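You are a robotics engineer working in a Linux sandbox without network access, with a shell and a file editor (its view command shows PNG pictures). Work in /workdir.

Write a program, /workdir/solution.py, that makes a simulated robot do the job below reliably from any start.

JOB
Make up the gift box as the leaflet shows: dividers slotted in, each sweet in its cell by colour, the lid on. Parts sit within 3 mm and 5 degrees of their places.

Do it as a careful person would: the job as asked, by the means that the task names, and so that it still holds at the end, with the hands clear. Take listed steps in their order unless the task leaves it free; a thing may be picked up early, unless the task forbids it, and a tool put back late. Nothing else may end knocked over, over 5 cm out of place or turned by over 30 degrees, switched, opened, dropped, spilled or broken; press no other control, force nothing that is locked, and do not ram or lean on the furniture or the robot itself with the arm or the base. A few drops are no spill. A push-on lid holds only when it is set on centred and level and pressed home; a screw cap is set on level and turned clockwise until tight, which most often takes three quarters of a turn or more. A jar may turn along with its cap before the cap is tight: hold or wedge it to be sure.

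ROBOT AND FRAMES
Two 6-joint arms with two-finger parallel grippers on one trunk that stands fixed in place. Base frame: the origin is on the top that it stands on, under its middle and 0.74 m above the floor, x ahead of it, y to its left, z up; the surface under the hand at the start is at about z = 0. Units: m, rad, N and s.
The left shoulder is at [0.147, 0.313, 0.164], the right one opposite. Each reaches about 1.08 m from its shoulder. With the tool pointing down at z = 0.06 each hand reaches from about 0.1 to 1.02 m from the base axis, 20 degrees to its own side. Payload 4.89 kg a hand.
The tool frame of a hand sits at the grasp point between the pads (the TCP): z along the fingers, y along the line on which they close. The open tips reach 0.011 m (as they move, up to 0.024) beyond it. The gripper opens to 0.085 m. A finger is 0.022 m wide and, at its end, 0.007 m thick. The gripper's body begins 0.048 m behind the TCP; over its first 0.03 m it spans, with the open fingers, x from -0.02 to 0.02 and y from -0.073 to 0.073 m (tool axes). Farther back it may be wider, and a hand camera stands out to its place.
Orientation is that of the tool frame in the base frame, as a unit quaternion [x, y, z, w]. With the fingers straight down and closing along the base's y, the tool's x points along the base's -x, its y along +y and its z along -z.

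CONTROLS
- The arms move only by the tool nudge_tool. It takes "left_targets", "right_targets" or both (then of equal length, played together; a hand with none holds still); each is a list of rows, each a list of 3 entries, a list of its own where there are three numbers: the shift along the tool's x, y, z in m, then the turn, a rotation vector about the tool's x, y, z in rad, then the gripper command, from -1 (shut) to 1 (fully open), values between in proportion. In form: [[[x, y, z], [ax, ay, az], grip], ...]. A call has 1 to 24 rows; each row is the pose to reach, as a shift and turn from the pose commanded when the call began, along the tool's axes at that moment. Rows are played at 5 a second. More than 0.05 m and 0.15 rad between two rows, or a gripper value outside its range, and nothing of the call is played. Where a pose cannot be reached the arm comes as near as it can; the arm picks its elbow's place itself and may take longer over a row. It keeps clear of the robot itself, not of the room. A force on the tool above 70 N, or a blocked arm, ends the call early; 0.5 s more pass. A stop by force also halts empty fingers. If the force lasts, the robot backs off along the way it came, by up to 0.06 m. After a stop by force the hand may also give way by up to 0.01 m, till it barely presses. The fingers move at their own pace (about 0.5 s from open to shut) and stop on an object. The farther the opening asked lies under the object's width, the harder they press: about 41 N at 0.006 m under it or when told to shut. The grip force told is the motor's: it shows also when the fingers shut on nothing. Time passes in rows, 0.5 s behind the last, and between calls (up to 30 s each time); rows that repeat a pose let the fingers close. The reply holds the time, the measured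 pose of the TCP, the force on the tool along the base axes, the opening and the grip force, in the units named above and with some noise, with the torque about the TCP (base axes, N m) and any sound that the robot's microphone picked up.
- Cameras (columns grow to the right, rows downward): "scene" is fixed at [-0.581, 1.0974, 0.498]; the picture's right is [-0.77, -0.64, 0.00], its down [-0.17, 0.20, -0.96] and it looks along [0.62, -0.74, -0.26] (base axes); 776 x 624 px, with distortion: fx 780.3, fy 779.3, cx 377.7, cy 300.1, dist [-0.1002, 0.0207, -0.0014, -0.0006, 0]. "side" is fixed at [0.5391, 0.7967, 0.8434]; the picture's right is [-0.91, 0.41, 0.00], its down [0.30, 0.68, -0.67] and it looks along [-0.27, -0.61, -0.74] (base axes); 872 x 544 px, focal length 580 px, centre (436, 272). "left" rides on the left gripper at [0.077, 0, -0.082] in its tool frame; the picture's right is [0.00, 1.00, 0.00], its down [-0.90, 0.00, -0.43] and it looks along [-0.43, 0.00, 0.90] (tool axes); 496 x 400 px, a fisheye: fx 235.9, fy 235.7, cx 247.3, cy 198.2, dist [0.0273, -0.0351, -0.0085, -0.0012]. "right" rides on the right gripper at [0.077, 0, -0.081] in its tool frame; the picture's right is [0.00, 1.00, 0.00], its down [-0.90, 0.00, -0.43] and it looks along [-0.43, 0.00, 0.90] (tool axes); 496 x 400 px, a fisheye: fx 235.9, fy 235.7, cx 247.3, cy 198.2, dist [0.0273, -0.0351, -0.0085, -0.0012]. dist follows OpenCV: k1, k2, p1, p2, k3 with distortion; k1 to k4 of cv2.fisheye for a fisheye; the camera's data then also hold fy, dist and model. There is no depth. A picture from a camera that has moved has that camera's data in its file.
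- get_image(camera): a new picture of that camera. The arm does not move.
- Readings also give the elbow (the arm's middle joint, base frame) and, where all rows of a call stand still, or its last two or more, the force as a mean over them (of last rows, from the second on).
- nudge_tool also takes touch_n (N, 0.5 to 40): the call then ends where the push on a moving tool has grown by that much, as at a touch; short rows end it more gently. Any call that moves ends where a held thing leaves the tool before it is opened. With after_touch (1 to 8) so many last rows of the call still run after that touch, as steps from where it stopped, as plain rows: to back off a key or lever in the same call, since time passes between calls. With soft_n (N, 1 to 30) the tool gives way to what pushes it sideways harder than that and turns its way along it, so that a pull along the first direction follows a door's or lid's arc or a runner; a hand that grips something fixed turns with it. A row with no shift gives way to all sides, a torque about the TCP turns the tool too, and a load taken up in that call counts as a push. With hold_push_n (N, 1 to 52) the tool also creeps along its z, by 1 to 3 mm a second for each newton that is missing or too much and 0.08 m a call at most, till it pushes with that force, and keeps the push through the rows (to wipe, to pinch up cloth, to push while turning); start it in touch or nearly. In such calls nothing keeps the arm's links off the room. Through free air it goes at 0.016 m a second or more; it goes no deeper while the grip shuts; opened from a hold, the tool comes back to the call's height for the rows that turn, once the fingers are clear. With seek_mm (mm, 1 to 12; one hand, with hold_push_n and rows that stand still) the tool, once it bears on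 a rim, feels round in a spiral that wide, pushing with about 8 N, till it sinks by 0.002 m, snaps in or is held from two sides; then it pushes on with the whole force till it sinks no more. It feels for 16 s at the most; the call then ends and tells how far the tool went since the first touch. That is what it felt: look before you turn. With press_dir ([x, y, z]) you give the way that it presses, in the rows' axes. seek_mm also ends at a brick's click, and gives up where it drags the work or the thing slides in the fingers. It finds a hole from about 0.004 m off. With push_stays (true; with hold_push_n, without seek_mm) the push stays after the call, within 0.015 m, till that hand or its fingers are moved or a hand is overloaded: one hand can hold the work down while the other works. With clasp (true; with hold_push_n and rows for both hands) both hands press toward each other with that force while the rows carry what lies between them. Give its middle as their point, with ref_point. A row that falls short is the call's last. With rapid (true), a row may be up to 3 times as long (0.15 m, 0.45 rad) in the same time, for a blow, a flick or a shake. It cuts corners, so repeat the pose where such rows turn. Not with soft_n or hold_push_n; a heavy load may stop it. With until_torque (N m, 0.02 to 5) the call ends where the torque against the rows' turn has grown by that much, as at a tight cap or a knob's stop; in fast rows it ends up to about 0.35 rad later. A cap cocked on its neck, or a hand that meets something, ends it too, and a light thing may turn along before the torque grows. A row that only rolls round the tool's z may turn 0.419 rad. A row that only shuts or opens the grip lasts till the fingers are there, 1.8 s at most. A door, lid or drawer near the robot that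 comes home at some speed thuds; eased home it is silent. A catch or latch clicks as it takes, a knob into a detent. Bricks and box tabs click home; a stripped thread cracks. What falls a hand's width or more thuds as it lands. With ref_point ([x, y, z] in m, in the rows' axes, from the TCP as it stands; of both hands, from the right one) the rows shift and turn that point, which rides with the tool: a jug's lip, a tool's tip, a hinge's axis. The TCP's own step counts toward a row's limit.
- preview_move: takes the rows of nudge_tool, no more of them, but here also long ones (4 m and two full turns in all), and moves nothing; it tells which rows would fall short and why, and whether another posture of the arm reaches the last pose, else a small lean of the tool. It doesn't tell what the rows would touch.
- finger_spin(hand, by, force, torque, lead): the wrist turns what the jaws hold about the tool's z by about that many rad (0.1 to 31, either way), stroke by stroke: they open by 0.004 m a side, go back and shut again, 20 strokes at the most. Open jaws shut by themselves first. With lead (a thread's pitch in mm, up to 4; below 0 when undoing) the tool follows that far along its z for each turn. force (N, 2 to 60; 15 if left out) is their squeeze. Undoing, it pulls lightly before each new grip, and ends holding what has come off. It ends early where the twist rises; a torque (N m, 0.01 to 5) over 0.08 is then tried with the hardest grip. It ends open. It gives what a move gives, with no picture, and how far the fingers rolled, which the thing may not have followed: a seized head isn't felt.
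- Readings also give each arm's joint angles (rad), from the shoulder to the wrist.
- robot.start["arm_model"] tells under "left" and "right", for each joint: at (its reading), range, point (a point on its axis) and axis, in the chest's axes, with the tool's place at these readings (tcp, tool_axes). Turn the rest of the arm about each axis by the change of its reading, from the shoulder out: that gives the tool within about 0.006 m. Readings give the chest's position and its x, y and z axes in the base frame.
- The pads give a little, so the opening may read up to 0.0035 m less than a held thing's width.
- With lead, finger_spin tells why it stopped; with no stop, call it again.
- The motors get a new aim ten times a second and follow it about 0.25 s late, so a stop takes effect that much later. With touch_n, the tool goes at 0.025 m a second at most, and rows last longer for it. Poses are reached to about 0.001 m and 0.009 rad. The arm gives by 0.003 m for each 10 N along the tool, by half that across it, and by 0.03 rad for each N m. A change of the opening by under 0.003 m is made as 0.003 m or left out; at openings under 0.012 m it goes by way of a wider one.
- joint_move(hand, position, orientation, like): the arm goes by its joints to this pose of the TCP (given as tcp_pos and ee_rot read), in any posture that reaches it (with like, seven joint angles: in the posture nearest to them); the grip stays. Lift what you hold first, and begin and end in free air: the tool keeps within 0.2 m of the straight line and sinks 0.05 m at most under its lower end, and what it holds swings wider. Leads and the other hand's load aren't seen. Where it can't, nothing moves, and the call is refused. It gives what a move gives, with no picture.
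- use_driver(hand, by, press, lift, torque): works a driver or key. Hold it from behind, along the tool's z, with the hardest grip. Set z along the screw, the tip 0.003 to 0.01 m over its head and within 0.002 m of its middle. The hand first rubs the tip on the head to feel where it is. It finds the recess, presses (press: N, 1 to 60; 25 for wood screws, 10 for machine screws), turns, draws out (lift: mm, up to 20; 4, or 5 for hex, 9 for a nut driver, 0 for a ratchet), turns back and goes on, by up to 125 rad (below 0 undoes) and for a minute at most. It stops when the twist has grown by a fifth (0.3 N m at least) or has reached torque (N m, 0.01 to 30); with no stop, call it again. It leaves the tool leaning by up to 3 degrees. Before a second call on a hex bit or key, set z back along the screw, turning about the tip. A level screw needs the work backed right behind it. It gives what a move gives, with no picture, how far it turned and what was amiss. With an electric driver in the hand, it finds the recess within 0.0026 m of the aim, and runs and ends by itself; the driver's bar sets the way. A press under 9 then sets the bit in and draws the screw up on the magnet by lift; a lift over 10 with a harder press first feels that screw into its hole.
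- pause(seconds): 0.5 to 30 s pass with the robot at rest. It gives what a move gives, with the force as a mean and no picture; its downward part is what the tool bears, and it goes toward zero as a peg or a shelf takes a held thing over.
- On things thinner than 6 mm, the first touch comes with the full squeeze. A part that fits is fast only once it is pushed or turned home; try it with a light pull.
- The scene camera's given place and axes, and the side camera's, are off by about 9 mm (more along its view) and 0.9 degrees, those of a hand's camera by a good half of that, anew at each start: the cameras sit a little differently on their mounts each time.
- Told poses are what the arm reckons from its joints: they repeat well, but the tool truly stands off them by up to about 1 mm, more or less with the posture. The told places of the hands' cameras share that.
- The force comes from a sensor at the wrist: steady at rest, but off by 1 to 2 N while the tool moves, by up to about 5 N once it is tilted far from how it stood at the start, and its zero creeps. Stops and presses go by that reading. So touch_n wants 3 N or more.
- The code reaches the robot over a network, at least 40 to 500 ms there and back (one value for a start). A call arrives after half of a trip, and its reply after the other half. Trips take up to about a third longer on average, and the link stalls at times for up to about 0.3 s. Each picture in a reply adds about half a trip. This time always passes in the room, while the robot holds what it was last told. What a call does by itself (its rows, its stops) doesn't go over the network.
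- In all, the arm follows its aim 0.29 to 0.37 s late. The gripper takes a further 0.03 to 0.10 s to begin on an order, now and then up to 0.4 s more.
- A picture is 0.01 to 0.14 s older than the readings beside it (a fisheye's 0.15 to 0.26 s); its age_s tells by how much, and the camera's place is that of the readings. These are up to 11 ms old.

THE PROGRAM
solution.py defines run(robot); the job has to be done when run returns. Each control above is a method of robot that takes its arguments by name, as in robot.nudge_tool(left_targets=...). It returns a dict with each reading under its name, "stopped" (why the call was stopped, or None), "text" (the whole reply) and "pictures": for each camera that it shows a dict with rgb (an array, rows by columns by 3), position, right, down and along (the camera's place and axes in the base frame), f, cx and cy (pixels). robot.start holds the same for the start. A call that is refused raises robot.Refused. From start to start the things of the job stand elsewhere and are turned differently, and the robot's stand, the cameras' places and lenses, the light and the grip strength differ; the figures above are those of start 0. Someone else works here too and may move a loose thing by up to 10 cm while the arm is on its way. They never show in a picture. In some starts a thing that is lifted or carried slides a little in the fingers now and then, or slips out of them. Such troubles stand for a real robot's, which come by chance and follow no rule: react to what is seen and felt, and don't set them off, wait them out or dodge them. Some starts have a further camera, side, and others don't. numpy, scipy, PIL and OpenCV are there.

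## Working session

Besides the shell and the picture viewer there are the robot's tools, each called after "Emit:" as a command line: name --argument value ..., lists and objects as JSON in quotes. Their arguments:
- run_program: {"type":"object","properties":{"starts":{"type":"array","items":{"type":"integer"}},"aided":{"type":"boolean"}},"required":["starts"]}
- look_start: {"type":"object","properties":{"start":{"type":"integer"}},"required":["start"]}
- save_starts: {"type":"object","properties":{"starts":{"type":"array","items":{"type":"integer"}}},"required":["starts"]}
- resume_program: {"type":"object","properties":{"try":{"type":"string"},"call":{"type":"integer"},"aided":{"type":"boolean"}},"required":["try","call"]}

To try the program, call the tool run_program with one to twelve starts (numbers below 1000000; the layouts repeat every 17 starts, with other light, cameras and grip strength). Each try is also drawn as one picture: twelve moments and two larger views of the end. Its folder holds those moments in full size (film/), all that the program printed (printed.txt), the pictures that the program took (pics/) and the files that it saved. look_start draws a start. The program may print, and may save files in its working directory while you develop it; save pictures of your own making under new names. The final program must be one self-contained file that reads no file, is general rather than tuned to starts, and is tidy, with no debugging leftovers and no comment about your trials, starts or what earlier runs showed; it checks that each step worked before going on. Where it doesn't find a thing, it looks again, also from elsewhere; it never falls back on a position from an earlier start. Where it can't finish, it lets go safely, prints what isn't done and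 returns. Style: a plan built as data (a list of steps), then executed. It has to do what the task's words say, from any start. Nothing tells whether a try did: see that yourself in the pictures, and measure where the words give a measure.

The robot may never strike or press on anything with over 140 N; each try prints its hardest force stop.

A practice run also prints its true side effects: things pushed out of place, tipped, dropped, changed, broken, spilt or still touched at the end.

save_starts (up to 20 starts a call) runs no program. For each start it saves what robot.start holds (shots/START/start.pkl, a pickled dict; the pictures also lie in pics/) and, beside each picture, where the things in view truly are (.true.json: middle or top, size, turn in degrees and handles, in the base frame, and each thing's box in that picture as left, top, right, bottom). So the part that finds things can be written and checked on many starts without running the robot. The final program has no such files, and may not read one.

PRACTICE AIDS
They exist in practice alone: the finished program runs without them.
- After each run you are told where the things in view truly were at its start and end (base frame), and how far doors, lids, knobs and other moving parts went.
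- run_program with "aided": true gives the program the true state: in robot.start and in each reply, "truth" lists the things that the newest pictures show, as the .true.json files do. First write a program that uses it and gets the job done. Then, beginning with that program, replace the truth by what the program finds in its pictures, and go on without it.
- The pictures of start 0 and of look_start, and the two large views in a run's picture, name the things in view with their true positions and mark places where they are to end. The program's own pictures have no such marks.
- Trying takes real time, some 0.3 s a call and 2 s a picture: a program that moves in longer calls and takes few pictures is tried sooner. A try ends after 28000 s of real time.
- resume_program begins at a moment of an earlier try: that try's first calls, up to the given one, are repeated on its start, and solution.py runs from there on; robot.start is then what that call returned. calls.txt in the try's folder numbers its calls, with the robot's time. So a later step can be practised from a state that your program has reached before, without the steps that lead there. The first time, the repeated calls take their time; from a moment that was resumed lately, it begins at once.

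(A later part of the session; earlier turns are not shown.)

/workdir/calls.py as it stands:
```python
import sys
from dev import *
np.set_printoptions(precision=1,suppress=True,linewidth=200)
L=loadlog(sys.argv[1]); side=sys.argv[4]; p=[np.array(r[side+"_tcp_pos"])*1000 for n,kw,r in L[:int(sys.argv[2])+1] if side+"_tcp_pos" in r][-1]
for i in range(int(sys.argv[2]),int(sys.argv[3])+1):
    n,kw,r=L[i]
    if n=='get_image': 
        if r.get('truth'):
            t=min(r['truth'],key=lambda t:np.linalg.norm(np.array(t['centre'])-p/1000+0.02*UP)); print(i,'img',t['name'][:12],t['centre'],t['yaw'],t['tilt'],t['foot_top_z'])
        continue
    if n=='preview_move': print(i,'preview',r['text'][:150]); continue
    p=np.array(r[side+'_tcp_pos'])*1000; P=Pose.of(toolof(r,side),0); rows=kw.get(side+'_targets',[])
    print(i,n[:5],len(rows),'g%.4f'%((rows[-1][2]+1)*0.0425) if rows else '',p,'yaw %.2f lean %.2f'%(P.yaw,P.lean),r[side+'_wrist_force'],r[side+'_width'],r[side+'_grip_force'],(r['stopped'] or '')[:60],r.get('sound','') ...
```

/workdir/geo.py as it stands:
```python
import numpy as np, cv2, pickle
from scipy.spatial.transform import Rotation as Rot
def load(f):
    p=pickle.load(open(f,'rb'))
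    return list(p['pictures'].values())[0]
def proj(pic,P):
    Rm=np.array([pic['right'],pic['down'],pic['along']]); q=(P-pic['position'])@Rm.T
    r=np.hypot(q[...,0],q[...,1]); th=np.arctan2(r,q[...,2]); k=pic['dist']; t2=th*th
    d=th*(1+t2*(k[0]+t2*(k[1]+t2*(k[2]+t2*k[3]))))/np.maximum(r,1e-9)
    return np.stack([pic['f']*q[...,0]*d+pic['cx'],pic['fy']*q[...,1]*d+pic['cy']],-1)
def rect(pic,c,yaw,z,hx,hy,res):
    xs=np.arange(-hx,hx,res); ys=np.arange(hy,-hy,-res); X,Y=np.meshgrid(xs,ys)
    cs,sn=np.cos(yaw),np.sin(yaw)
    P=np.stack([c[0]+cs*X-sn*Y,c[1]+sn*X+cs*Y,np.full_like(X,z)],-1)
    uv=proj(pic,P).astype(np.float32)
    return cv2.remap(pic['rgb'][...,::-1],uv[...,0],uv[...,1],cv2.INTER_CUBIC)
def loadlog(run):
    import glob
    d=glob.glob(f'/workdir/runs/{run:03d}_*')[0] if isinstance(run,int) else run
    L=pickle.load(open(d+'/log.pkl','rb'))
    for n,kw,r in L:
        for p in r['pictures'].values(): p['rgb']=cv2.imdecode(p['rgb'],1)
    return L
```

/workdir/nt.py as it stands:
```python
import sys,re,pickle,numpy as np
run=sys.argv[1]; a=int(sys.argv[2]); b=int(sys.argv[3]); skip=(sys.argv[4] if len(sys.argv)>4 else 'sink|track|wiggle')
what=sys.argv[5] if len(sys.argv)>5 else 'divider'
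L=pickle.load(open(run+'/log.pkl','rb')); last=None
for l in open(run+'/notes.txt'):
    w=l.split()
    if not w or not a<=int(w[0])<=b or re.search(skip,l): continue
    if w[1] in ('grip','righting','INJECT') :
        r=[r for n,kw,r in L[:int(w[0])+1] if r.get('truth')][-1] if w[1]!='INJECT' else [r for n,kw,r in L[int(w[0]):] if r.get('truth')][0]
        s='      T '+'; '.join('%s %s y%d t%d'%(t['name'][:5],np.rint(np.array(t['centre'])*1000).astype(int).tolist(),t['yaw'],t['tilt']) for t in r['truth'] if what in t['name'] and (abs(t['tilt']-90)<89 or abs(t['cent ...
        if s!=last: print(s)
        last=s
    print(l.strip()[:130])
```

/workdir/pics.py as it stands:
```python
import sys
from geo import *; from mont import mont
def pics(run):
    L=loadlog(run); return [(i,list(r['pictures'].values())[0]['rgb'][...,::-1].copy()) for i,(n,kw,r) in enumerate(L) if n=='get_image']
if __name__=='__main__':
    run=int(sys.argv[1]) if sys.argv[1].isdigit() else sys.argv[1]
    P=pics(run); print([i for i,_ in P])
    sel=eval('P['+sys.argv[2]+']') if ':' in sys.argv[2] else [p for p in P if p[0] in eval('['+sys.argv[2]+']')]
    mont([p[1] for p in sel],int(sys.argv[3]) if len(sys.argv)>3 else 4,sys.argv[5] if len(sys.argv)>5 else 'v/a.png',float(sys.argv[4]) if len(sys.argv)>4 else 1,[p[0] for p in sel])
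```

```bash
cd /workdir && python3 calls.py runs/021_start12 356 361 right | cut -c1-220;  python3 calls.py runs/021_start14 130 136 right | cut -c1-220; python3 pics.py runs/021_start12 "349,352,357,377" 4 0.8 v/a1.png >/dev/null; python3 pics.py runs/021_start14 "83,89,91,131" 4 0.8 v/a2.png >/dev/null; python3 -c "
import cv2,numpy as np
cv2.imwrite('/workdir/v/a.png',np.vstack([cv2.imread('/workdir/v/a%d.png'%k) for k in (1,2)]))"; python3 - <<'E'
import pickle
L=pickle.load(open('/workdir/runs/021_start12/log.pkl','rb'))
print([t for t in L[352][2]['truth'] if 'holder' in t['name']])
E
```

```text
357 divider 0.927 [-0.002,0.,0.146] [0.,0.001,-0.]
359 reached [0.3,0.,15.8] 1.100
359 TROUBLE something is in the way to the short divider
356 nudge 2 g0.0420 [ 345.4 -314.    51.8] yaw -0.30 lean 0.00 [0.0, 0.1, 0.6] 0.042 0.0   []
357 img short divide [0.293, -0.298, 0.002] -17.0 90 [0.0, 0.004]
358 pause 0  [ 345.4 -314.    51.8] yaw -0.30 lean 0.00 [0.5, -0.2, 0.5] 0.042 0.2   []
359 nudge 7 g0.0420 [ 346.  -313.9   37.6] yaw -0.30 lean -0.00 [0.2, -0.5, 1.5] 0.0424 0.4 stopped in row 6 (right hand): the force on the tool changed  []
360 pause 0  [ 346.  -314.    37.7] yaw -0.30 lean -0.00 [0.2, -0.3, 1.1] 0.042 0.0   []
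361 pause 0  [ 346.  -314.    37.7] yaw -0.30 lean -0.00 [0.2, -0.1, 0.8] 0.042 0.2   []
131 divider 0.778 [-0.114,-0.,-0.232] [-0.,0.003,-0.]
134 reached [0.7,0.1,11.6] 1.240
134 TROUBLE something is in the way to the long divider
130 nudge 4 g0.0420 [ 405.6 -459.8   52.8] yaw -1.22 lean -0.01 [-0.2, -0.6, 0.6] 0.0425 0.0   []
131 img long divider [0.38, -0.394, 0.002] -70.0 90 [0.0, 0.004]
132 nudge 2 g0.0420 [ 406.9 -459.5   51.9] yaw -1.22 lean -0.02 [0.4, -0.4, 0.4] 0.0425 0.0   []
133 pause 0  [ 406.9 -459.6   51.9] yaw -1.22 lean -0.02 [0.5, -0.3, 0.5] 0.0425 0.0   []
134 nudge 7 g0.0420 [ 407.3 -459.9   33.4] yaw -1.23 lean -0.01 [-1.0, -0.2, 1.7] 0.0425 0.1 stopped in row 7 (right hand): the force on the tool changed  []
135 pause 0  [ 407.3 -459.9   33.4] yaw -1.23 lean -0.01 [-0.9, -0.2, 1.5] 0.0425 0.0   []
136 pause 0  [ 407.3 -459.9   33.4] yaw -1.23 lean -0.01 [-0.6, -0.4, 1.5] 0.0425 0.0   []
[{'name': 'divider holder', 'centre': [0.266, -0.404, 0.009], 'size': [0.16, 0.136, 0.017], 'yaw': -96.0, 'tilt': 0, 'foot_top_z': [0.0, 0.017]}]Traceback (most recent call last):
  File "/workdir/pics.py", line 2, in <module>
    from geo import *; from mont import mont
    ^^^^^^^^^^^^^^^^^
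  File "/workdir/geo.py", line 2, in <module>
    from scipy.spatial.transform import Rotation as Rot
    from ._kdtree import *
    from ._ckdtree import cKDTree, cKDTreeNode  # type: ignore[import-not-found]
    ^^^^^^^^^^^^^^^^^^^^^^^^^^^^^^^^^^^^^^^^^^
  File "scipy/spatial/_ckdtree.pyx", line 11, in init scipy.spatial._ckdtree
    from ._base import *
    from ._sputils import (asmatrix, check_reshape_kwargs, check_shape,
                           get_sum_dtype, isdense, isscalarlike, _todata,
                           matrix, validateaxis, getdtype, is_pydata_spmatrix)
    from scipy._lib._util import np_long, np_ulong
    from scipy._lib._array_api import (Array, array_namespace, is_lazy_array,
                                       is_numpy, is_marray, xp_result_device,
                                       xp_size, xp_result_type)
    from scipy._lib.array_api_compat import (
    ...<11 lines>...
    )
    from numpy import *  # noqa: F403  # pyright: ignore[reportWildcardImportFromLibrary]
    ^^^^^^^^^^^^^^^^^^^
  File "<frozen importlib._bootstrap>", line 1418, in _handle_fromlist
  File "<frozen importlib._bootstrap>", line 1420, in _handle_fromlist
    import numpy.f2py as f2py
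    from . import diagnose, f2py2e
    from . import (
    ...<8 lines>...
    )
    from .crackfortran import markoutercomma
    from pathlib import Path
    from ._local import *
    import ntpath
  File "<frozen importlib._bootstrap>", line 1360, in _find_and_load
  File "<frozen importlib._bootstrap>", line 1331, in _find_and_load_unlocked
  File "<frozen importlib._bootstrap>", line 935, in _load_unlocked
  File "<frozen importlib._bootstrap>", line 1176, in exec_module
  File "<frozen ntpath>", line 172, in <module>
  File "/workdir/nt.py", line 2, in <module>
    run=sys.argv[1]; a=int(sys.argv[2]); b=int(sys.argv[3]); skip=(sys.argv[4] if len(sys.argv)>4 else 'sink|track|wiggle')
                       ~~~^^^^^^^^^^^^^
ValueError: invalid literal for int() with base 10: '349,352,357,377'
Traceback (most recent call last):
  File "/workdir/pics.py", line 2, in <module>
    from geo import *; from mont import mont
    ^^^^^^^^^^^^^^^^^
  File "/workdir/geo.py", line 2, in <module>
    from scipy.spatial.transform import Rotation as Rot
  File "scipy/spatial/_ckdtree.pyx", line 11, in init scipy.spatial._ckdtree
  File "/workdir/nt.py", line 2, in <module>
    run=sys.argv[1]; a=int(sys.argv[2]); b=int(sys.argv[3]); skip=(sys.argv[4] if len(sys.argv)>4 else 'sink|track|wiggle')
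                       ~~~^^^^^^^^^^^^^
ValueError: invalid literal for int() with base 10: '83,89,91,131'
[ WARN:0@0.007] global loadsave.cpp:275 findDecoder imread_('/workdir/v/a1.png'): can't open/read file: check file path/integrity
[ WARN:0@0.007] global loadsave.cpp:275 findDecoder imread_('/workdir/v/a2.png'): can't open/read file: check file path/integrity
Traceback (most recent call last):
  File "<string>", line 3, in <module>
    cv2.imwrite('/workdir/v/a.png',np.vstack([cv2.imread('/workdir/v/a%d.png'%k) for k in (1,2)]))
    ~~~~~~~~~~~^^^^^^^^^^^^^^^^^^^^^^^^^^^^^^^^^^^^^^^^^^^^^^^^^^^^^^^^^^^^^^^^^^^^^^^^^^^^^^^^^^^
cv2.error: OpenCV(4.12.0) :-1: error: (-5:Bad argument) in function 'imwrite'
> Overload resolution failed:
>  - img data type = object is not supported
>  - Expected Ptr<cv::UMat> for argument 'img'
```

View /workdir/v/a.png

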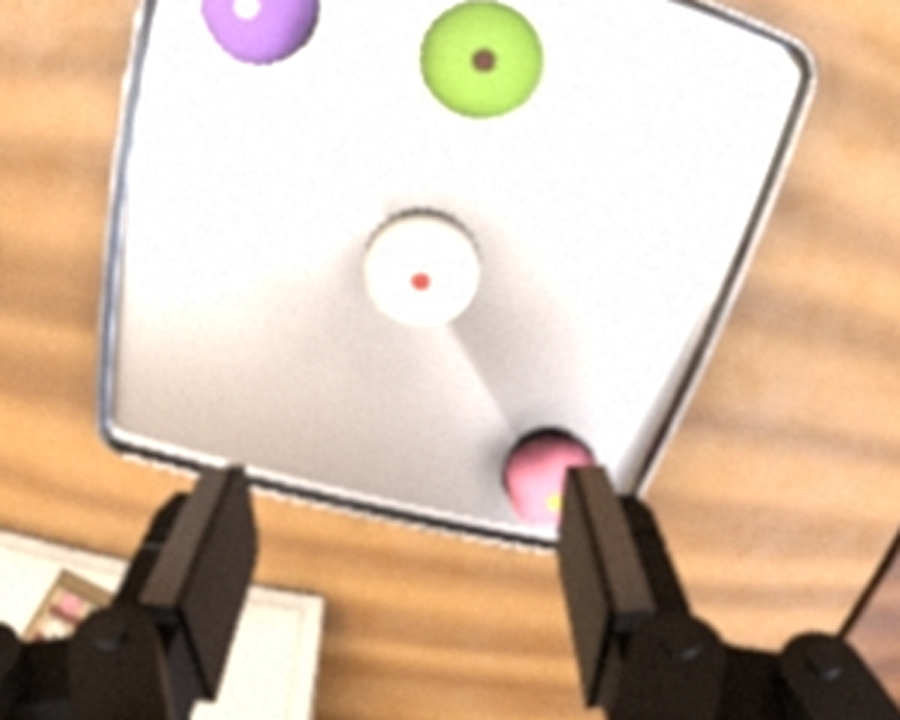

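```bash
cd /workdir && mv nt.py shownotes.py 2>/dev/null; rm -f __pycache__/nt*; ls; ls src v | head -80; wc -l src/*.py job.py; cat build.sh mk.sh
```

```text
__pycache__
acc.py
base.py
build.sh
calls.py
dev.py
dump.py
ev.py
exp.py
exp2.py
fit0.py
geo.py
held.py
inject.py
job.py
lib.py
logwrap.py
mk.sh
mont.py
pics
pics.py
resume.py
runs
shots
shownotes.py
solution.py
src
start0
t.py
t2.py
v
src:
a_head.py
b_view.py
c_box.py
c_stray.py
d_sweets.py
e_tumbled.py
m_hand.py

v:
a.png
b.png
divs.pkl
drops.pkl
r.png
racks.pkl
s.png
solution_018.py
sw.npy
sweets.pkl
  155 src/a_head.py
  217 src/b_view.py
  154 src/c_box.py
   90 src/c_stray.py
   67 src/d_sweets.py
   95 src/e_tumbled.py
  241 src/m_hand.py
  835 job.py
 1854 total
#!/bin/bash
# build.sh MAIN : library + MAIN + logging
cd /workdir; cat src/[a-m]_*.py > lib.py; cat lib.py $1 logwrap.py > solution.py; python3 -m py_compile solution.py
#!/bin/bash
# mk.sh 'python lines' : job + config + injection + logging
cd /workdir; cat src/[a-m]_*.py > lib.py; (cat lib.py job.py; echo; echo "$1"; cat inject.py logwrap.py) > solution.py; python3 -m py_compile solution.py
```

```bash
cd /workdir && cat src/a_head.py src/b_view.py
```

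```text
"""Makes up the gift box as its leaflet shows: dividers, sweets, lid."""
from dataclasses import dataclass, replace
from functools import partial
from itertools import permutations, product

import cv2
import numpy as np
from scipy.ndimage import map_coordinates
from scipy.spatial.transform import Rotation

# Sizes of the parts, in m. A part's x is its long side, its z points up.
BOX_HALF = np.array([0.111, 0.099])
BOX_INNER = np.array([0.103, 0.091])
BOX_RIM = 0.046
BOX_FLOOR = 0.006
GROOVE = np.array([0.035, 0.031])
CELL = 2 * GROOVE
DIVIDER_HALF = {"long": 0.106, "short": 0.094}
DIVIDER_HEIGHT = 0.024
DIVIDER_THICK = 0.004
RACK_FLOOR = 0.008
PLUG_HALF = np.array([0.1025, 0.0905])
PLUG_WIDTH = 0.01
PLUG_DEPTH = 0.006
LID_TOP = 0.009
HANDLE_HALF = np.array([0.034, 0.007])
HANDLE_TOP = 0.031
SWEET_HEIGHT = 0.031
SWEET_WIDTH = 0.04
TRAY_FLOOR = 0.004

AXES = np.eye(3)
UP = AXES[2]


# ---------------------------------------------------------------- geometry

def wrap(angle, period=2 * np.pi):
    return (angle + period / 2) % period - period / 2


def turn(vector):
    return Rotation.from_rotvec(vector).as_matrix()


def turn_vector(matrix):
    return Rotation.from_matrix(matrix).as_rotvec()


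def continued(vector, last):
    """The rotation vector of the same turn that lies nearest to the last one."""
    other = vector * (1 - 2 * np.pi / max(np.linalg.norm(vector), 1e-9))
    return min((vector, other), key=lambda each: np.linalg.norm(each - last))


def apart(one, other):
    """The distance of two points, seen from above."""
    return float(np.hypot(one[0] - other[0], one[1] - other[1]))


def heading(yaw):
    return np.array([np.cos(yaw), np.sin(yaw), 0.0])


@dataclass(frozen=True)
class Frame:
    """A place and three axes."""
    pos: np.ndarray
    rot: np.ndarray

    @staticmethod
    def flat(x, y, yaw, z=0.0):
        return Frame(np.array([x, y, z], float), turn(yaw * UP))

    @property
    def yaw(self):
        return np.arctan2(self.rot[1, 0], self.rot[0, 0])

    def at_height(self, z):
        return replace(self, pos=np.array([self.pos[0], self.pos[1], z]))

    def facing(self, yaw):
        """The same place of a part that looks alike from both ends, with its x nearest to that yaw."""
        return self if np.cos(self.yaw - yaw) > 0 else self @ Frame.flat(0, 0, np.pi)

    def to_world(self, points):
        return np.asarray(points) @ self.rot.T + self.pos

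    def to_local(self, points):
        return (np.asarray(points) - self.pos) @ self.rot

    def __matmul__(self, other):
        return Frame(self.to_world(other.pos), self.rot @ other.rot)

    def inverse(self):
        return Frame(-self.pos @ self.rot, self.rot.T)

    def moved(self, step):
        """Shifted by step[:3] and turned by step[3:6], along its own axes."""
        return Frame(self.to_world(step[:3]), self.rot @ turn(step[3:6]))


DOWNWARD = np.diag([-1.0, 1.0, -1.0])


@dataclass(frozen=True)
class Pose:
    """A tool pose. The fingers point down, leaning by `lean` toward the heading `yaw` and by `roll` to the
    left of it. The hand's camera lies on the side opposite that heading. The yaw is not wrapped."""
    pos: np.ndarray
    yaw: float
    lean: float = 0.0
    roll: float = 0.0

    @staticmethod
    def of(frame, rough_yaw):
        yaw, pitch, roll = Rotation.from_matrix(frame.rot @ DOWNWARD).as_euler("ZYX")
        return Pose(frame.pos, rough_yaw + wrap(yaw - rough_yaw), -pitch, roll)

    @property
    def angles(self):
        return np.array([self.yaw, self.lean, self.roll])

    @property
    def frame(self):
        return Frame(self.pos, Rotation.from_euler("ZYX", self.angles * [1, -1, 1]).as_matrix() @ DOWNWARD)

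    @property
    def fingers(self):
        return self.frame.rot[:, 2]

    def shifted(self, step):
        return replace(self, pos=self.pos + step)

    def backed(self, distance):
        return self.shifted(-distance * self.fingers)

    def at_height(self, z):
        return replace(self, pos=np.array([self.pos[0], self.pos[1], z]))


def spot(x, y, z, yaw=0.0, lean=0.0):
    return Pose(np.array([x, y, z], float), yaw, lean)


@dataclass
class Block:
    """An obstacle: a cuboid about a frame, grown by `rounding` on all sides."""
    frame: Frame
    half: tuple
    rounding: float = 0.0

    def distance(self, points):
        outside = np.maximum(np.abs(self.frame.to_local(points)) - self.half, 0)
        return np.linalg.norm(outside, axis=1).min() - self.rounding

# ---------------------------------------------------------------- pictures

GREY = np.float32([0.3, 0.5, 0.2])
WOODY = np.float32([0.0, 1.0, -0.7])
RED = np.float32([1.0, -1.0, 0.0])


def picture_axes(picture):
    axes = np.array([picture["right"], picture["down"], picture["along"]]).T
    return Rotation.from_matrix(axes).as_matrix()


class Camera:
    """A hand's camera: how it sits on the tool, as told and as measured."""

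    def __init__(self, picture, tool):
        self.told = tool.inverse() @ Frame(np.asarray(picture["position"]), picture_axes(picture))
        self.mount = self.told
        self.calibrated = False


class View:
    """One fisheye picture, with the tool's pose at that time."""

    def __init__(self, picture, camera, tcp, opening):
        self.camera = camera
        self.rgb = cv2.GaussianBlur(picture["rgb"].astype(np.float32), (0, 0), 0.6)
        self.grey = self.rgb @ GREY
        self.log = np.log(self.rgb + 8)
        self.focal = np.array([picture["f"], picture["fy"]])
        self.centre = np.array([picture["cx"], picture["cy"]])
        self.dist = picture["dist"]
        self.tool = Frame(np.asarray(tcp, float), picture_axes(picture) @ camera.told.rot.T)
        self.clear = self._clear_pixels(opening)

    @property
    def eye(self):
        return self.tool @ self.camera.mount

    def _radius(self, angle):
        k, a2 = self.dist, angle * angle
        return angle * (1 + a2 * (k[0] + a2 * (k[1] + a2 * (k[2] + a2 * k[3]))))

    def project(self, points, eye=None):
        q = (eye or self.eye).to_local(points)
        r = np.maximum(np.hypot(q[..., 0], q[..., 1]), 1e-9)
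        angle = np.minimum(np.arctan2(r, q[..., 2]), 1.35)
        return q[..., :2] * (self._radius(angle) / r)[..., None] * self.focal + self.centre

    def rays(self, pixels):
        d = (np.asarray(pixels, float) - self.centre) / self.focal
        r = np.maximum(np.linalg.norm(d, axis=-1), 1e-9)
        table = np.linspace(0, 1.35, 400)
        angle = np.interp(r, self._radius(table), table)
        local = np.concatenate([d * (np.sin(angle) / r)[..., None], np.cos(angle)[..., None]], -1)
        return local @ self.eye.rot.T

    def on_plane(self, pixels, z):
        rays, origin = self.rays(pixels), self.eye.pos
        return origin + rays * ((z - origin[2]) / np.minimum(rays[..., 2], -1e-3))[..., None]

    def _clear_pixels(self, opening):
        """True where the picture shows the room, not the gripper or the lens's rim."""
        rows, cols = self.grey.shape
        mask = np.zeros((rows, cols), np.uint8)
        cv2.circle(mask, tuple(int(v) for v in self.centre), int(cols / 2) - 6, 1, -1)
        mask[:3], mask[-3:] = 0, 0
        pad, tip = opening / 2, tip_reach(opening)
        margin = 0.001 if self.camera.calibrated else 0.005
        solids = [(0.011, [(pad, tip), (pad + 0.007, tip), (pad + 0.007, tip - 0.04), (pad, tip - 0.04)]),
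                  (0.008, [(pad, tip - 0.006), (pad + 0.013, tip - 0.006), (pad + 0.013, tip - 0.04)]),
                  (0.02, [(pad, tip - 0.04), (pad + 0.013, tip - 0.04), (0.02, -0.07), (0.006, -0.07)]),
                  (0.014, [(pad + 0.01, tip - 0.038), (pad + 0.032, tip - 0.047), (pad + 0.036, -0.085),
                           (0.02, -0.085)]),
                  (0.02, [(0, -0.062), (0.05, -0.062), (0.05, -0.1), (0, -0.1)])]
        for half, corners in solids:
            for side in (1, -1):
                points = [(x, side * y + dy, z + margin) for y, z in corners
                          for x in (half + margin, -half) for dy in (-margin, margin)]
                pixels = self.project(np.array(points), self.camera.mount)
                cv2.fillConvexPoly(mask, cv2.convexHull(pixels.astype(np.int32)), 0)
        return mask.astype(bool)

    def sees(self, pixels):
        rows, cols = self.clear.shape
        u, v = np.rint(pixels[..., 0]).astype(int), np.rint(pixels[..., 1]).astype(int)
        return self.clear[np.clip(v, 0, rows - 1), np.clip(u, 0, cols - 1)]

    def from_above(self, frame, half, cell, image=None):
        """The picture laid onto the xy plane of `frame`, and where that is valid.
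        Columns run along its x and rows along its y, both from -half to half."""
        ticks = np.arange(-round(half / cell), round(half / cell) + 1) * cell
        x, y = np.meshgrid(ticks, ticks)
        pixels = self.project(frame.to_world(np.stack([x, y, 0 * x], -1))).astype(np.float32)
        flat = cv2.remap(self.rgb if image is None else image, pixels[..., 0], pixels[..., 1], cv2.INTER_LINEAR)
        return flat, self.sees(pixels)


def tip_reach(opening):
    """How far the finger tips stand beyond the TCP."""
    return np.sqrt(0.0571 ** 2 - (opening / 2 - 0.005) ** 2) - 0.0325


# ---------------------------------------------------------------- fitting outlines to pictures

class Outline:
    """Edges of a part as sample points. A segment is given by its two ends, the way toward its
    brighter side, and the normals of a face that has to look at the camera and of one that must not.
    Brightness is the mix `tint` of red, green and blue."""

    def __init__(self, segments, tint=GREY, spacing=0.004):
        samples = []
        for start, end, bright, shown, hidden in segments:
            length = np.linalg.norm(end - start)
            for t in np.linspace(0, 1, max(3, round(length / spacing) + 1)):
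                samples.append([start + t * (end - start), (end - start) / length, bright, shown, hidden])
        self.points, self.along, self.bright, self.shown, self.hidden = np.array(samples).transpose(1, 0, 2)
        self.tint = tint


@dataclass
class Matches:
    """The samples of an outline that a picture should show, those that were found, and where."""
    view: View
    visible: np.ndarray
    found: np.ndarray
    pixels: np.ndarray
    normals: np.ndarray

    def misses(self, outline, frame, eye, bloom):
        drawn = self.view.project(frame.to_world(outline.points[self.found]), eye)
        return ((drawn - self.pixels) * self.normals).sum(1) - bloom


def match_edges(view, outline, frame, reach):
    """Looks for each visible sample's edge within `reach` pixels across it."""
    points = frame.to_world(outline.points)
    pixels = view.project(points)
    along = view.project(points + 1e-4 * outline.along @ frame.rot.T) - pixels
    along /= np.linalg.norm(along, axis=1, keepdims=True) + 1e-12
    normals = along[:, ::-1] * [-1, 1]
    bright = view.project(points + 1e-4 * outline.bright @ frame.rot.T) - pixels
    normals *= np.where((bright * normals).sum(1) < 0, -1, 1)[:, None]
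    to_eye = frame.to_local(view.eye.pos) - outline.points
    facing = ((to_eye * outline.shown).sum(1) > 0) & ((to_eye * outline.hidden).sum(1) <= 0)
    visible = np.flatnonzero(facing & view.sees(pixels + 2 * normals) & view.sees(pixels - 2 * normals))
    pixels, along, normals = pixels[visible], along[visible], normals[visible]
    if not len(visible):
        return Matches(view, visible, visible, pixels, normals)

    offsets = np.arange(-reach - 1, reach + 1.01, 0.25)
    profile = 0
    for slide in (-1, 0, 1):
        spots = (pixels[:, None] + offsets[:, None] * normals[:, None] + slide * along[:, None]).astype(np.float32)
        profile = profile + cv2.remap(view.rgb, spots[..., 0], spots[..., 1], cv2.INTER_CUBIC) / 3
    change = profile[:, 5:] - profile[:, :-5]
    slope = change @ outline.tint
    offsets = (offsets[5:] + offsets[:-5]) / 2
    best = np.clip(slope.argmax(1), 1, len(offsets) - 2)
    before, peak, after = (slope[np.arange(len(best)), best + k] for k in (-1, 0, 1))
    where = offsets[best] + 0.125 * (before - after) / np.minimum(before - 2 * peak + after, -1e-6)
    found = (peak > 3.5) & (peak >= before) & (peak >= after)
    return Matches(view, visible, visible[found], (pixels + where[:, None] * normals)[found], normals[found])


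def robust_solve(misses, spread, scale, rounds=4):
    """Gauss-Newton from zero with Cauchy weights; `spread` is each unknown's prior range."""
    spread = np.asarray(spread, float)
    x = np.zeros(len(spread))
    free = np.flatnonzero(spread)
    for _ in range(rounds):
        r = misses(x)
        jacobian = np.stack([(misses(x + 1e-6 * np.eye(len(x))[k]) - r) / 1e-6 for k in free], 1)
        weighted = jacobian / (1 + (r / scale) ** 2)[:, None]
        prior = np.diag((scale / spread[free]) ** 2)
        x[free] -= np.linalg.solve(weighted.T @ jacobian + prior, weighted.T @ r + prior @ x[free])
    return x


@dataclass
class Fit:
    """The support is the share of visible samples that agree with the pictures, and `weakest` is
    the smaller of these shares on the edges along x and on those along y."""
    frame: Frame
    count: int = 0
    support: float = 0.0
    weakest: float = 0.0


ON_TABLE = (0.02, 0.02, 0, 0, 0, 0.2)


def fit_outline(views, outline, frame, freedom=ON_TABLE, reaches=(6, 3, 2, 1.5), calibrate=False):
    """Moves `frame` till the outline lies on the pictures' edges. With `calibrate`, the mount of
    the views' camera is fitted too."""
    camera = views[0].camera
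    spread = [*freedom, 0.3] + [0.005 * calibrate] * 3 + [0.01 * calibrate] * 3
    for reach in reaches:
        matches = [match_edges(view, outline, frame, reach) for view in views]

        def misses(x):
            part, mount = frame.moved(x[:6]), camera.mount.moved(x[7:])
            return np.concatenate([m.misses(outline, part, m.view.tool @ mount, x[6]) for m in matches])

        found = np.concatenate([m.found for m in matches])
        if len(found) < 10:
            return Fit(frame)
        x = robust_solve(misses, spread, max(reach / 4, 0.35))
        agreeing = found[np.abs(misses(x)) < 0.8]
        frame = frame.moved(x[:6])
        if calibrate:
            camera.mount = camera.mount.moved(x[7:])
    visible = np.concatenate([m.visible for m in matches])
    agree, shown = (np.abs(outline.along[samples, :2]).sum(0) for samples in (agreeing, visible))
    return Fit(frame, len(agreeing), len(agreeing) / len(visible), min(agree / np.maximum(shown, 20)))
```

```bash
cd /workdir && cat src/c_box.py src/c_stray.py
```

```text
# ---------------------------------------------------------------- the parts' outlines

SIDES = [(axis, sign * AXES[axis], AXES[1 - axis]) for axis in (0, 1) for sign in (1, -1)]


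def box_outline(with_floor):
    segments = []
    for axis, out, along in SIDES:
        length, groove = BOX_INNER[1 - axis] - 0.005, GROOVE[1 - axis]
        outer = out * BOX_HALF[axis] + BOX_RIM * UP
        segments.append((outer - length * along, outer + length * along, -out, UP, -UP))
        for a, b in ((-length, -groove - 0.006), (0.006 - groove, groove - 0.006), (groove + 0.006, length)):
            for z, bright in ((BOX_RIM, out), (BOX_FLOOR, -out))[:1 + with_floor]:
                inner = out * BOX_INNER[axis] + z * UP
                segments.append((inner + a * along, inner + b * along, bright, -out, -UP))
    return Outline(segments)


def block_segments(half, bottom, top):
    """The silhouette of a dark block."""
    segments = []
    for axis, out, along in SIDES:
        middle, reach = out * half[axis], along * (half[1 - axis] - min(half) / 2)
        segments.append((middle + top * UP - reach, middle + top * UP + reach, out, UP, out))
        segments.append((middle + bottom * UP - reach, middle + bottom * UP + reach, out, out, -UP))
    return segments


def divider_outline(kind, tint):
    """A divider's silhouette from any side."""
    half = np.array([DIVIDER_HALF[kind], DIVIDER_THICK / 2, DIVIDER_HEIGHT / 2])
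    segments = []
    for i, j, k in permutations(range(3)):
        for shown, hidden in product((AXES[i], -AXES[i]), (AXES[j], -AXES[j])):
            middle, reach = (shown + hidden + UP) * half, AXES[k] * (half[k] - 0.001)
            segments.append((middle - reach, middle + reach, shown + hidden, shown, hidden))
    return Outline(segments, tint)


def lid_outline():
    segments = []
    for axis, out, along in SIDES:
        reach = along * (PLUG_HALF[1 - axis] - PLUG_WIDTH - 0.002)
        for inset, bright in ((0, -out), (PLUG_WIDTH, out)):
            middle = out * (PLUG_HALF[axis] - inset) + PLUG_DEPTH * UP
            segments.append((middle - reach, middle + reach, bright, UP, -UP))
    return Outline(segments + block_segments(HANDLE_HALF, LID_TOP, HANDLE_TOP))


EMPTY_BOX = box_outline(True)
BOX_TOP = box_outline(False)
LID = lid_outline()
DIVIDER_TINT = {"long": np.float32([1, -2, 1]), "short": np.float32([-1, 0, 1])}
DIVIDER = {kind: divider_outline(kind, -0.6 * tint) for kind, tint in DIVIDER_TINT.items()}
DARK_DIVIDER = {kind: divider_outline(kind, WOODY) for kind in DIVIDER}


# ---------------------------------------------------------------- finding parts

CELL_SIZE = 0.002


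def find_bars(view, feature, centre, radius, z, bars, width, contrast, count):
    """Where thin bars, high in the picture `feature`, lie on the plane at height z. Each bar is
    (x, y, half length in x, half length in y, weight). Gives scores and frames, best first."""
    margin = max(np.hypot(abs(x) + dx, abs(y) + dy) for x, y, dx, dy, _ in bars)
    flat, seen = view.from_above(Frame.flat(*centre[:2], 0, z), radius + margin, CELL_SIZE, feature)
    size, kernel = len(flat), int(width / CELL_SIZE) | 1
    ticks = (np.arange(size) - size // 2) * CELL_SIZE
    within = np.hypot(*np.meshgrid(ticks, ticks)) < radius
    found = []
    for yaw in np.radians(np.arange(0, 180, 3)):
        warp = cv2.getRotationMatrix2D((size // 2, size // 2), np.degrees(yaw), 1)
        turned = cv2.warpAffine(flat, warp, (size, size))
        valid = cv2.warpAffine(seen.astype(np.float32), warp, (size, size))
        ridges = [valid * np.tanh(cv2.morphologyEx(cv2.blur(turned, smooth), cv2.MORPH_TOPHAT, across) / contrast)
                  for smooth, across in (((3, 1), np.ones((kernel, 1))), ((1, 3), np.ones((1, kernel))))]
        score = 0
        for x, y, dx, dy, weight in bars:
            mean = cv2.blur(ridges[int(dy > dx)], (int(2 * dx / CELL_SIZE) | 1, int(2 * dy / CELL_SIZE) | 1))
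            score = score + weight * np.roll(mean, (-round(y / CELL_SIZE), -round(x / CELL_SIZE)), (0, 1))
        peaks = np.argwhere(within & (score > 0.25) & (score == cv2.dilate(score, np.ones((9, 15)))))
        for row, col in peaks:
            x, y, _ = Frame.flat(*centre[:2], yaw).to_world([ticks[col], ticks[row], 0])
            found.append((score[row, col], Frame.flat(x, y, yaw)))
    return distinct(found, lambda one, other: alike(one, other, margin), count)


def distinct(found, same, count=6):
    """Of pairs of a score and a frame, the best ones that are not the same as a better one."""
    kept = []
    for score, frame in sorted(found, key=lambda pair: -pair[0]):
        if len(kept) < count and not any(same(frame, other) for _, other in kept):
            kept.append((score, frame))
    return kept


def alike(one, other, length=0.1):
    along, across, _ = np.abs(one.to_local(other.pos))
    return along < length and across < 0.017 and abs(wrap(one.yaw - other.yaw, np.pi)) < 0.35


def stopped_bar(half, half_width, beyond):
    return [(0, 0, half, half_width, 1.0)] + [(s * (half + beyond), 0, beyond - 0.004, half_width, -0.3) for s in (1, -1)]


def best_fit(view, outline, frames, least_support, least_count):
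    freedom = ON_TABLE if view.camera.calibrated else (0.02, 0.02, 0.006, 0.015, 0.015, 0.2)
    fits = [fit_outline([view], outline, frame, freedom) for frame in frames]
    fits = [fit for fit in fits if fit.support > least_support and fit.count > least_count]
    return max(fits, key=lambda fit: fit.count, default=None)


def find_box(view, centre, radius):
    x, y = (BOX_HALF + BOX_INNER) / 2
    bars = [(s * x, 0, 0.002, y, 0.25) for s in (1, -1)] + [(0, s * y, x, 0.002, 0.25) for s in (1, -1)]
    frames = [frame for _, frame in find_bars(view, view.log[..., 1], centre, radius, BOX_RIM, bars, 0.018, 0.2, 5)]
    slack = BOX_HALF[0] - BOX_HALF[1]
    frames += [frame @ Frame.flat(sx * slack, sy * slack, np.pi / 2)
               for frame in frames[:1] for sx in (1, -1) for sy in (1, -1)]
    return best_fit(view, BOX_TOP, frames, 0.7, 90)


def find_lid(view, centre, radius):
    bars = stopped_bar(HANDLE_HALF[0], 0.006, 0.012)
    handles = find_bars(view, view.log @ RED, centre, radius, HANDLE_TOP - 0.005, bars, 0.04, 0.6, 6)
    return best_fit(view, LID, [frame for _, frame in handles], 0.5, 110)


def redness(view, frame):
    """How much redder than its surroundings the top of a divider at `frame` is."""
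    along = np.linspace(-0.08, 0.08, 40)[:, None] * AXES[0]
    means = []
    for offset in (DIVIDER_HEIGHT * UP, 0.015 * AXES[1], -0.015 * AXES[1]):
        pixels = view.project(frame.to_world(along + offset))
        u, v = np.rint(pixels[view.sees(pixels)]).astype(int).T
        means.append(np.median(view.log[v, u] @ RED) if len(u) else 0.0)
    return means[0] - max(means[1:])


def find_racked(views, kind, centre, radius):
    """Scores and frames of the dividers of this kind that stand upright in their holder."""
    bars, found = stopped_bar(DIVIDER_HALF[kind], 0.002, 0.01), []
    for view in views:
        feature = {"long": 1.5, "short": -1.0}[kind] * view.log @ RED - np.log(np.maximum(view.rgb @ WOODY, 0) + 10)
        for score, bar in find_bars(view, feature, centre, radius, RACK_FLOOR + 0.018, bars, 0.026, 0.6, 6):
            dark = fit_outline(views, DARK_DIVIDER[kind], bar.at_height(RACK_FLOOR))
            score += dark.support + fit_outline(views, DIVIDER[kind], dark.frame, reaches=(2, 1.5)).support
            red = max(redness(other, dark.frame) for other in views) > 0.1
            if score > 1.6 and red == (kind == "long"):
                found.append((score, dark.frame))
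    return distinct(found, alike)


# ---------------------------------------------------------------- dividers and a lid that have fallen

ANY_WAY = (0.01, 0.01, 0.01, 0.3, 0.1, 0.1)
DIVIDER_MIDDLE = Frame.flat(0, 0, 0, DIVIDER_HEIGHT / 2)


def trace_axis(views, ridges, half, guesses):
    """Moves guesses of a bar's two ends till the bar lies on the ridges in all pictures."""
    random = np.random.default_rng(0)
    ticks = np.r_[np.linspace(-half + 0.003, half - 0.003, 16), -half - 0.008, half + 0.008]
    weights = np.r_[np.ones(16), -1.5, -1.5]
    for _ in range(8):
        middles, ways = guesses.mean(1), guesses[:, 1] - guesses[:, 0]
        ways /= np.linalg.norm(ways, axis=1, keepdims=True)
        points = middles[:, None] + ticks[:, None] * ways[:, None]
        scores = -500 * np.maximum(-points[:, :16, 2].min(1), 0)
        for view, ridge in zip(views, ridges):
            pixels = view.project(points).astype(np.float32)
            scores += cv2.remap(ridge, pixels[..., 0], pixels[..., 1], cv2.INTER_LINEAR) @ weights
        best = np.argsort(-scores)[:60]
        ends = (middles[best, None] + np.array([[-half], [half]]) * ways[best, None]).reshape(-1, 6)
        guesses = random.multivariate_normal(ends.mean(0), 2 * np.cov(ends.T) + 1e-6 * np.eye(6), 600).reshape(-1, 2, 3)
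    return ends.mean(0).reshape(2, 3)


def trace_bars(views, tint, half, half_width, centre, radius):
    """Frames in the middles of bars of this tint, with x along them, from pictures taken from several sides."""
    random = np.random.default_rng(0)
    features = [cv2.blur(view.log, (2, 2)) @ tint for view in views]
    ridges = [view.clear * np.tanh(cv2.morphologyEx(feature, cv2.MORPH_TOPHAT, np.ones((35, 35))) / 0.4)
              for view, feature in zip(views, features)]
    ridges = [cv2.GaussianBlur(ridge, (0, 0), 2.5).astype(np.float32) for ridge in ridges]
    frames = []
    for view, feature in zip(views, features):
        for _, bar in find_bars(view, feature, centre, radius, 0.03, stopped_bar(half, half_width, 0.012), 0.05, 0.4, 3):
            ends = bar.to_world([[-half, 0, 0.03], [half, 0, 0.03]])
            guesses = view.on_plane(view.project(ends), random.uniform(0, 0.08, (2000, 2)))
            guesses += random.normal(0, 0.004, guesses.shape) + random.normal(0, 0.01, (2000, 1, 1)) * bar.rot[:, 0]
            start, end = trace_axis(views, ridges, half, guesses)
            x, y, z = end - start
            if all(np.abs((start + end) / 2 - frame.pos).max() > 0.004 for frame in frames):
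                rot = turn(np.arctan2(y, x) * UP) @ turn(-np.arctan2(z, np.hypot(x, y)) * AXES[1])
                frames.append(Frame((start + end) / 2, rot))
    return frames


def find_strays(views, kind, centre, radius):
    """The dividers of this kind, however they lie. Each frame's z is the side that belongs up."""
    found = []
    for bar in trace_bars(views, DIVIDER_TINT[kind], DIVIDER_HALF[kind], 0.003, centre, radius):
        for roll in np.radians([0, 35, 90, 145]):
            guess = bar @ Frame(np.zeros(3), turn(roll * AXES[0])) @ DIVIDER_MIDDLE.inverse()
            fit = fit_outline(views, DIVIDER[kind], guess, ANY_WAY, (7, 5, 3, 2, 1.5))
            if fit.support > 0.45:
                found.append((fit.support, fit.frame @ DIVIDER_MIDDLE))
    strays = []
    for support, middle in distinct(found, lambda one, other: np.linalg.norm(one.pos - other.pos) < 0.02):
        side = notch_side(views, kind, middle) * {"long": 1, "short": -1}[kind]
        note('stray', kind, support, side, middle.pos * 1000, middle.rot[2])
        if abs(side) > 0.6:
            upright = middle @ Frame(np.zeros(3), turn(np.pi * (side < 0) * AXES[0]))
            strays.append((support + 0.2 * min(abs(side), 2.5), upright @ DIVIDER_MIDDLE.inverse()))
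    return [frame for _, frame in sorted(strays, key=lambda pair: -pair[0])]


def notch_side(views, kind, middle):
    """Above zero if the notches open toward the z of the frame in a divider's middle, else below."""
    notch, total = GROOVE[int(kind == "short")], 0.0
    for view in views:
        for x, (z, side) in product((notch, -notch), ((0.008, 1), (-0.008, -1))):
            pixels = view.project(middle.to_world([[x + dx, 0, z + dz] for dx in (0, 0.007, -0.007)
                                                   for dz in (-0.002, 0, 0.002)])).astype(np.float32)[None]
            if view.sees(pixels).all():
                gap, *flanks = cv2.remap(view.log, pixels[..., 0], pixels[..., 1], cv2.INTER_LINEAR).reshape(3, 3, 3).mean(1)
                total += side * min(np.linalg.norm(gap - flank) for flank in flanks)
    return total


def find_fallen_lid(views, centre, radius):
    """The lid, also if it lies on something or leans on it."""
    fits = []
    for bar in trace_bars(views, RED, HANDLE_HALF[0], HANDLE_HALF[1], centre, radius):
        for tilt in [np.zeros(3)] + [0.2 * heading(k * np.pi / 4) for k in range(8)]:
            handle = Frame.flat(*bar.pos[:2], bar.yaw, bar.pos[2]) @ Frame(np.zeros(3), turn(tilt))
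            guess = handle @ Frame.flat(0, 0, 0, -(LID_TOP + HANDLE_TOP) / 2)
            fits.append(fit_outline(views, LID, guess, ANY_WAY, (10, 7, 5, 3, 2, 1.5)))
    note('fallen lid', [round(f.support, 2) for f in fits])
    return max((fit for fit in fits if fit.support > 0.5), key=lambda fit: fit.support, default=None)
```

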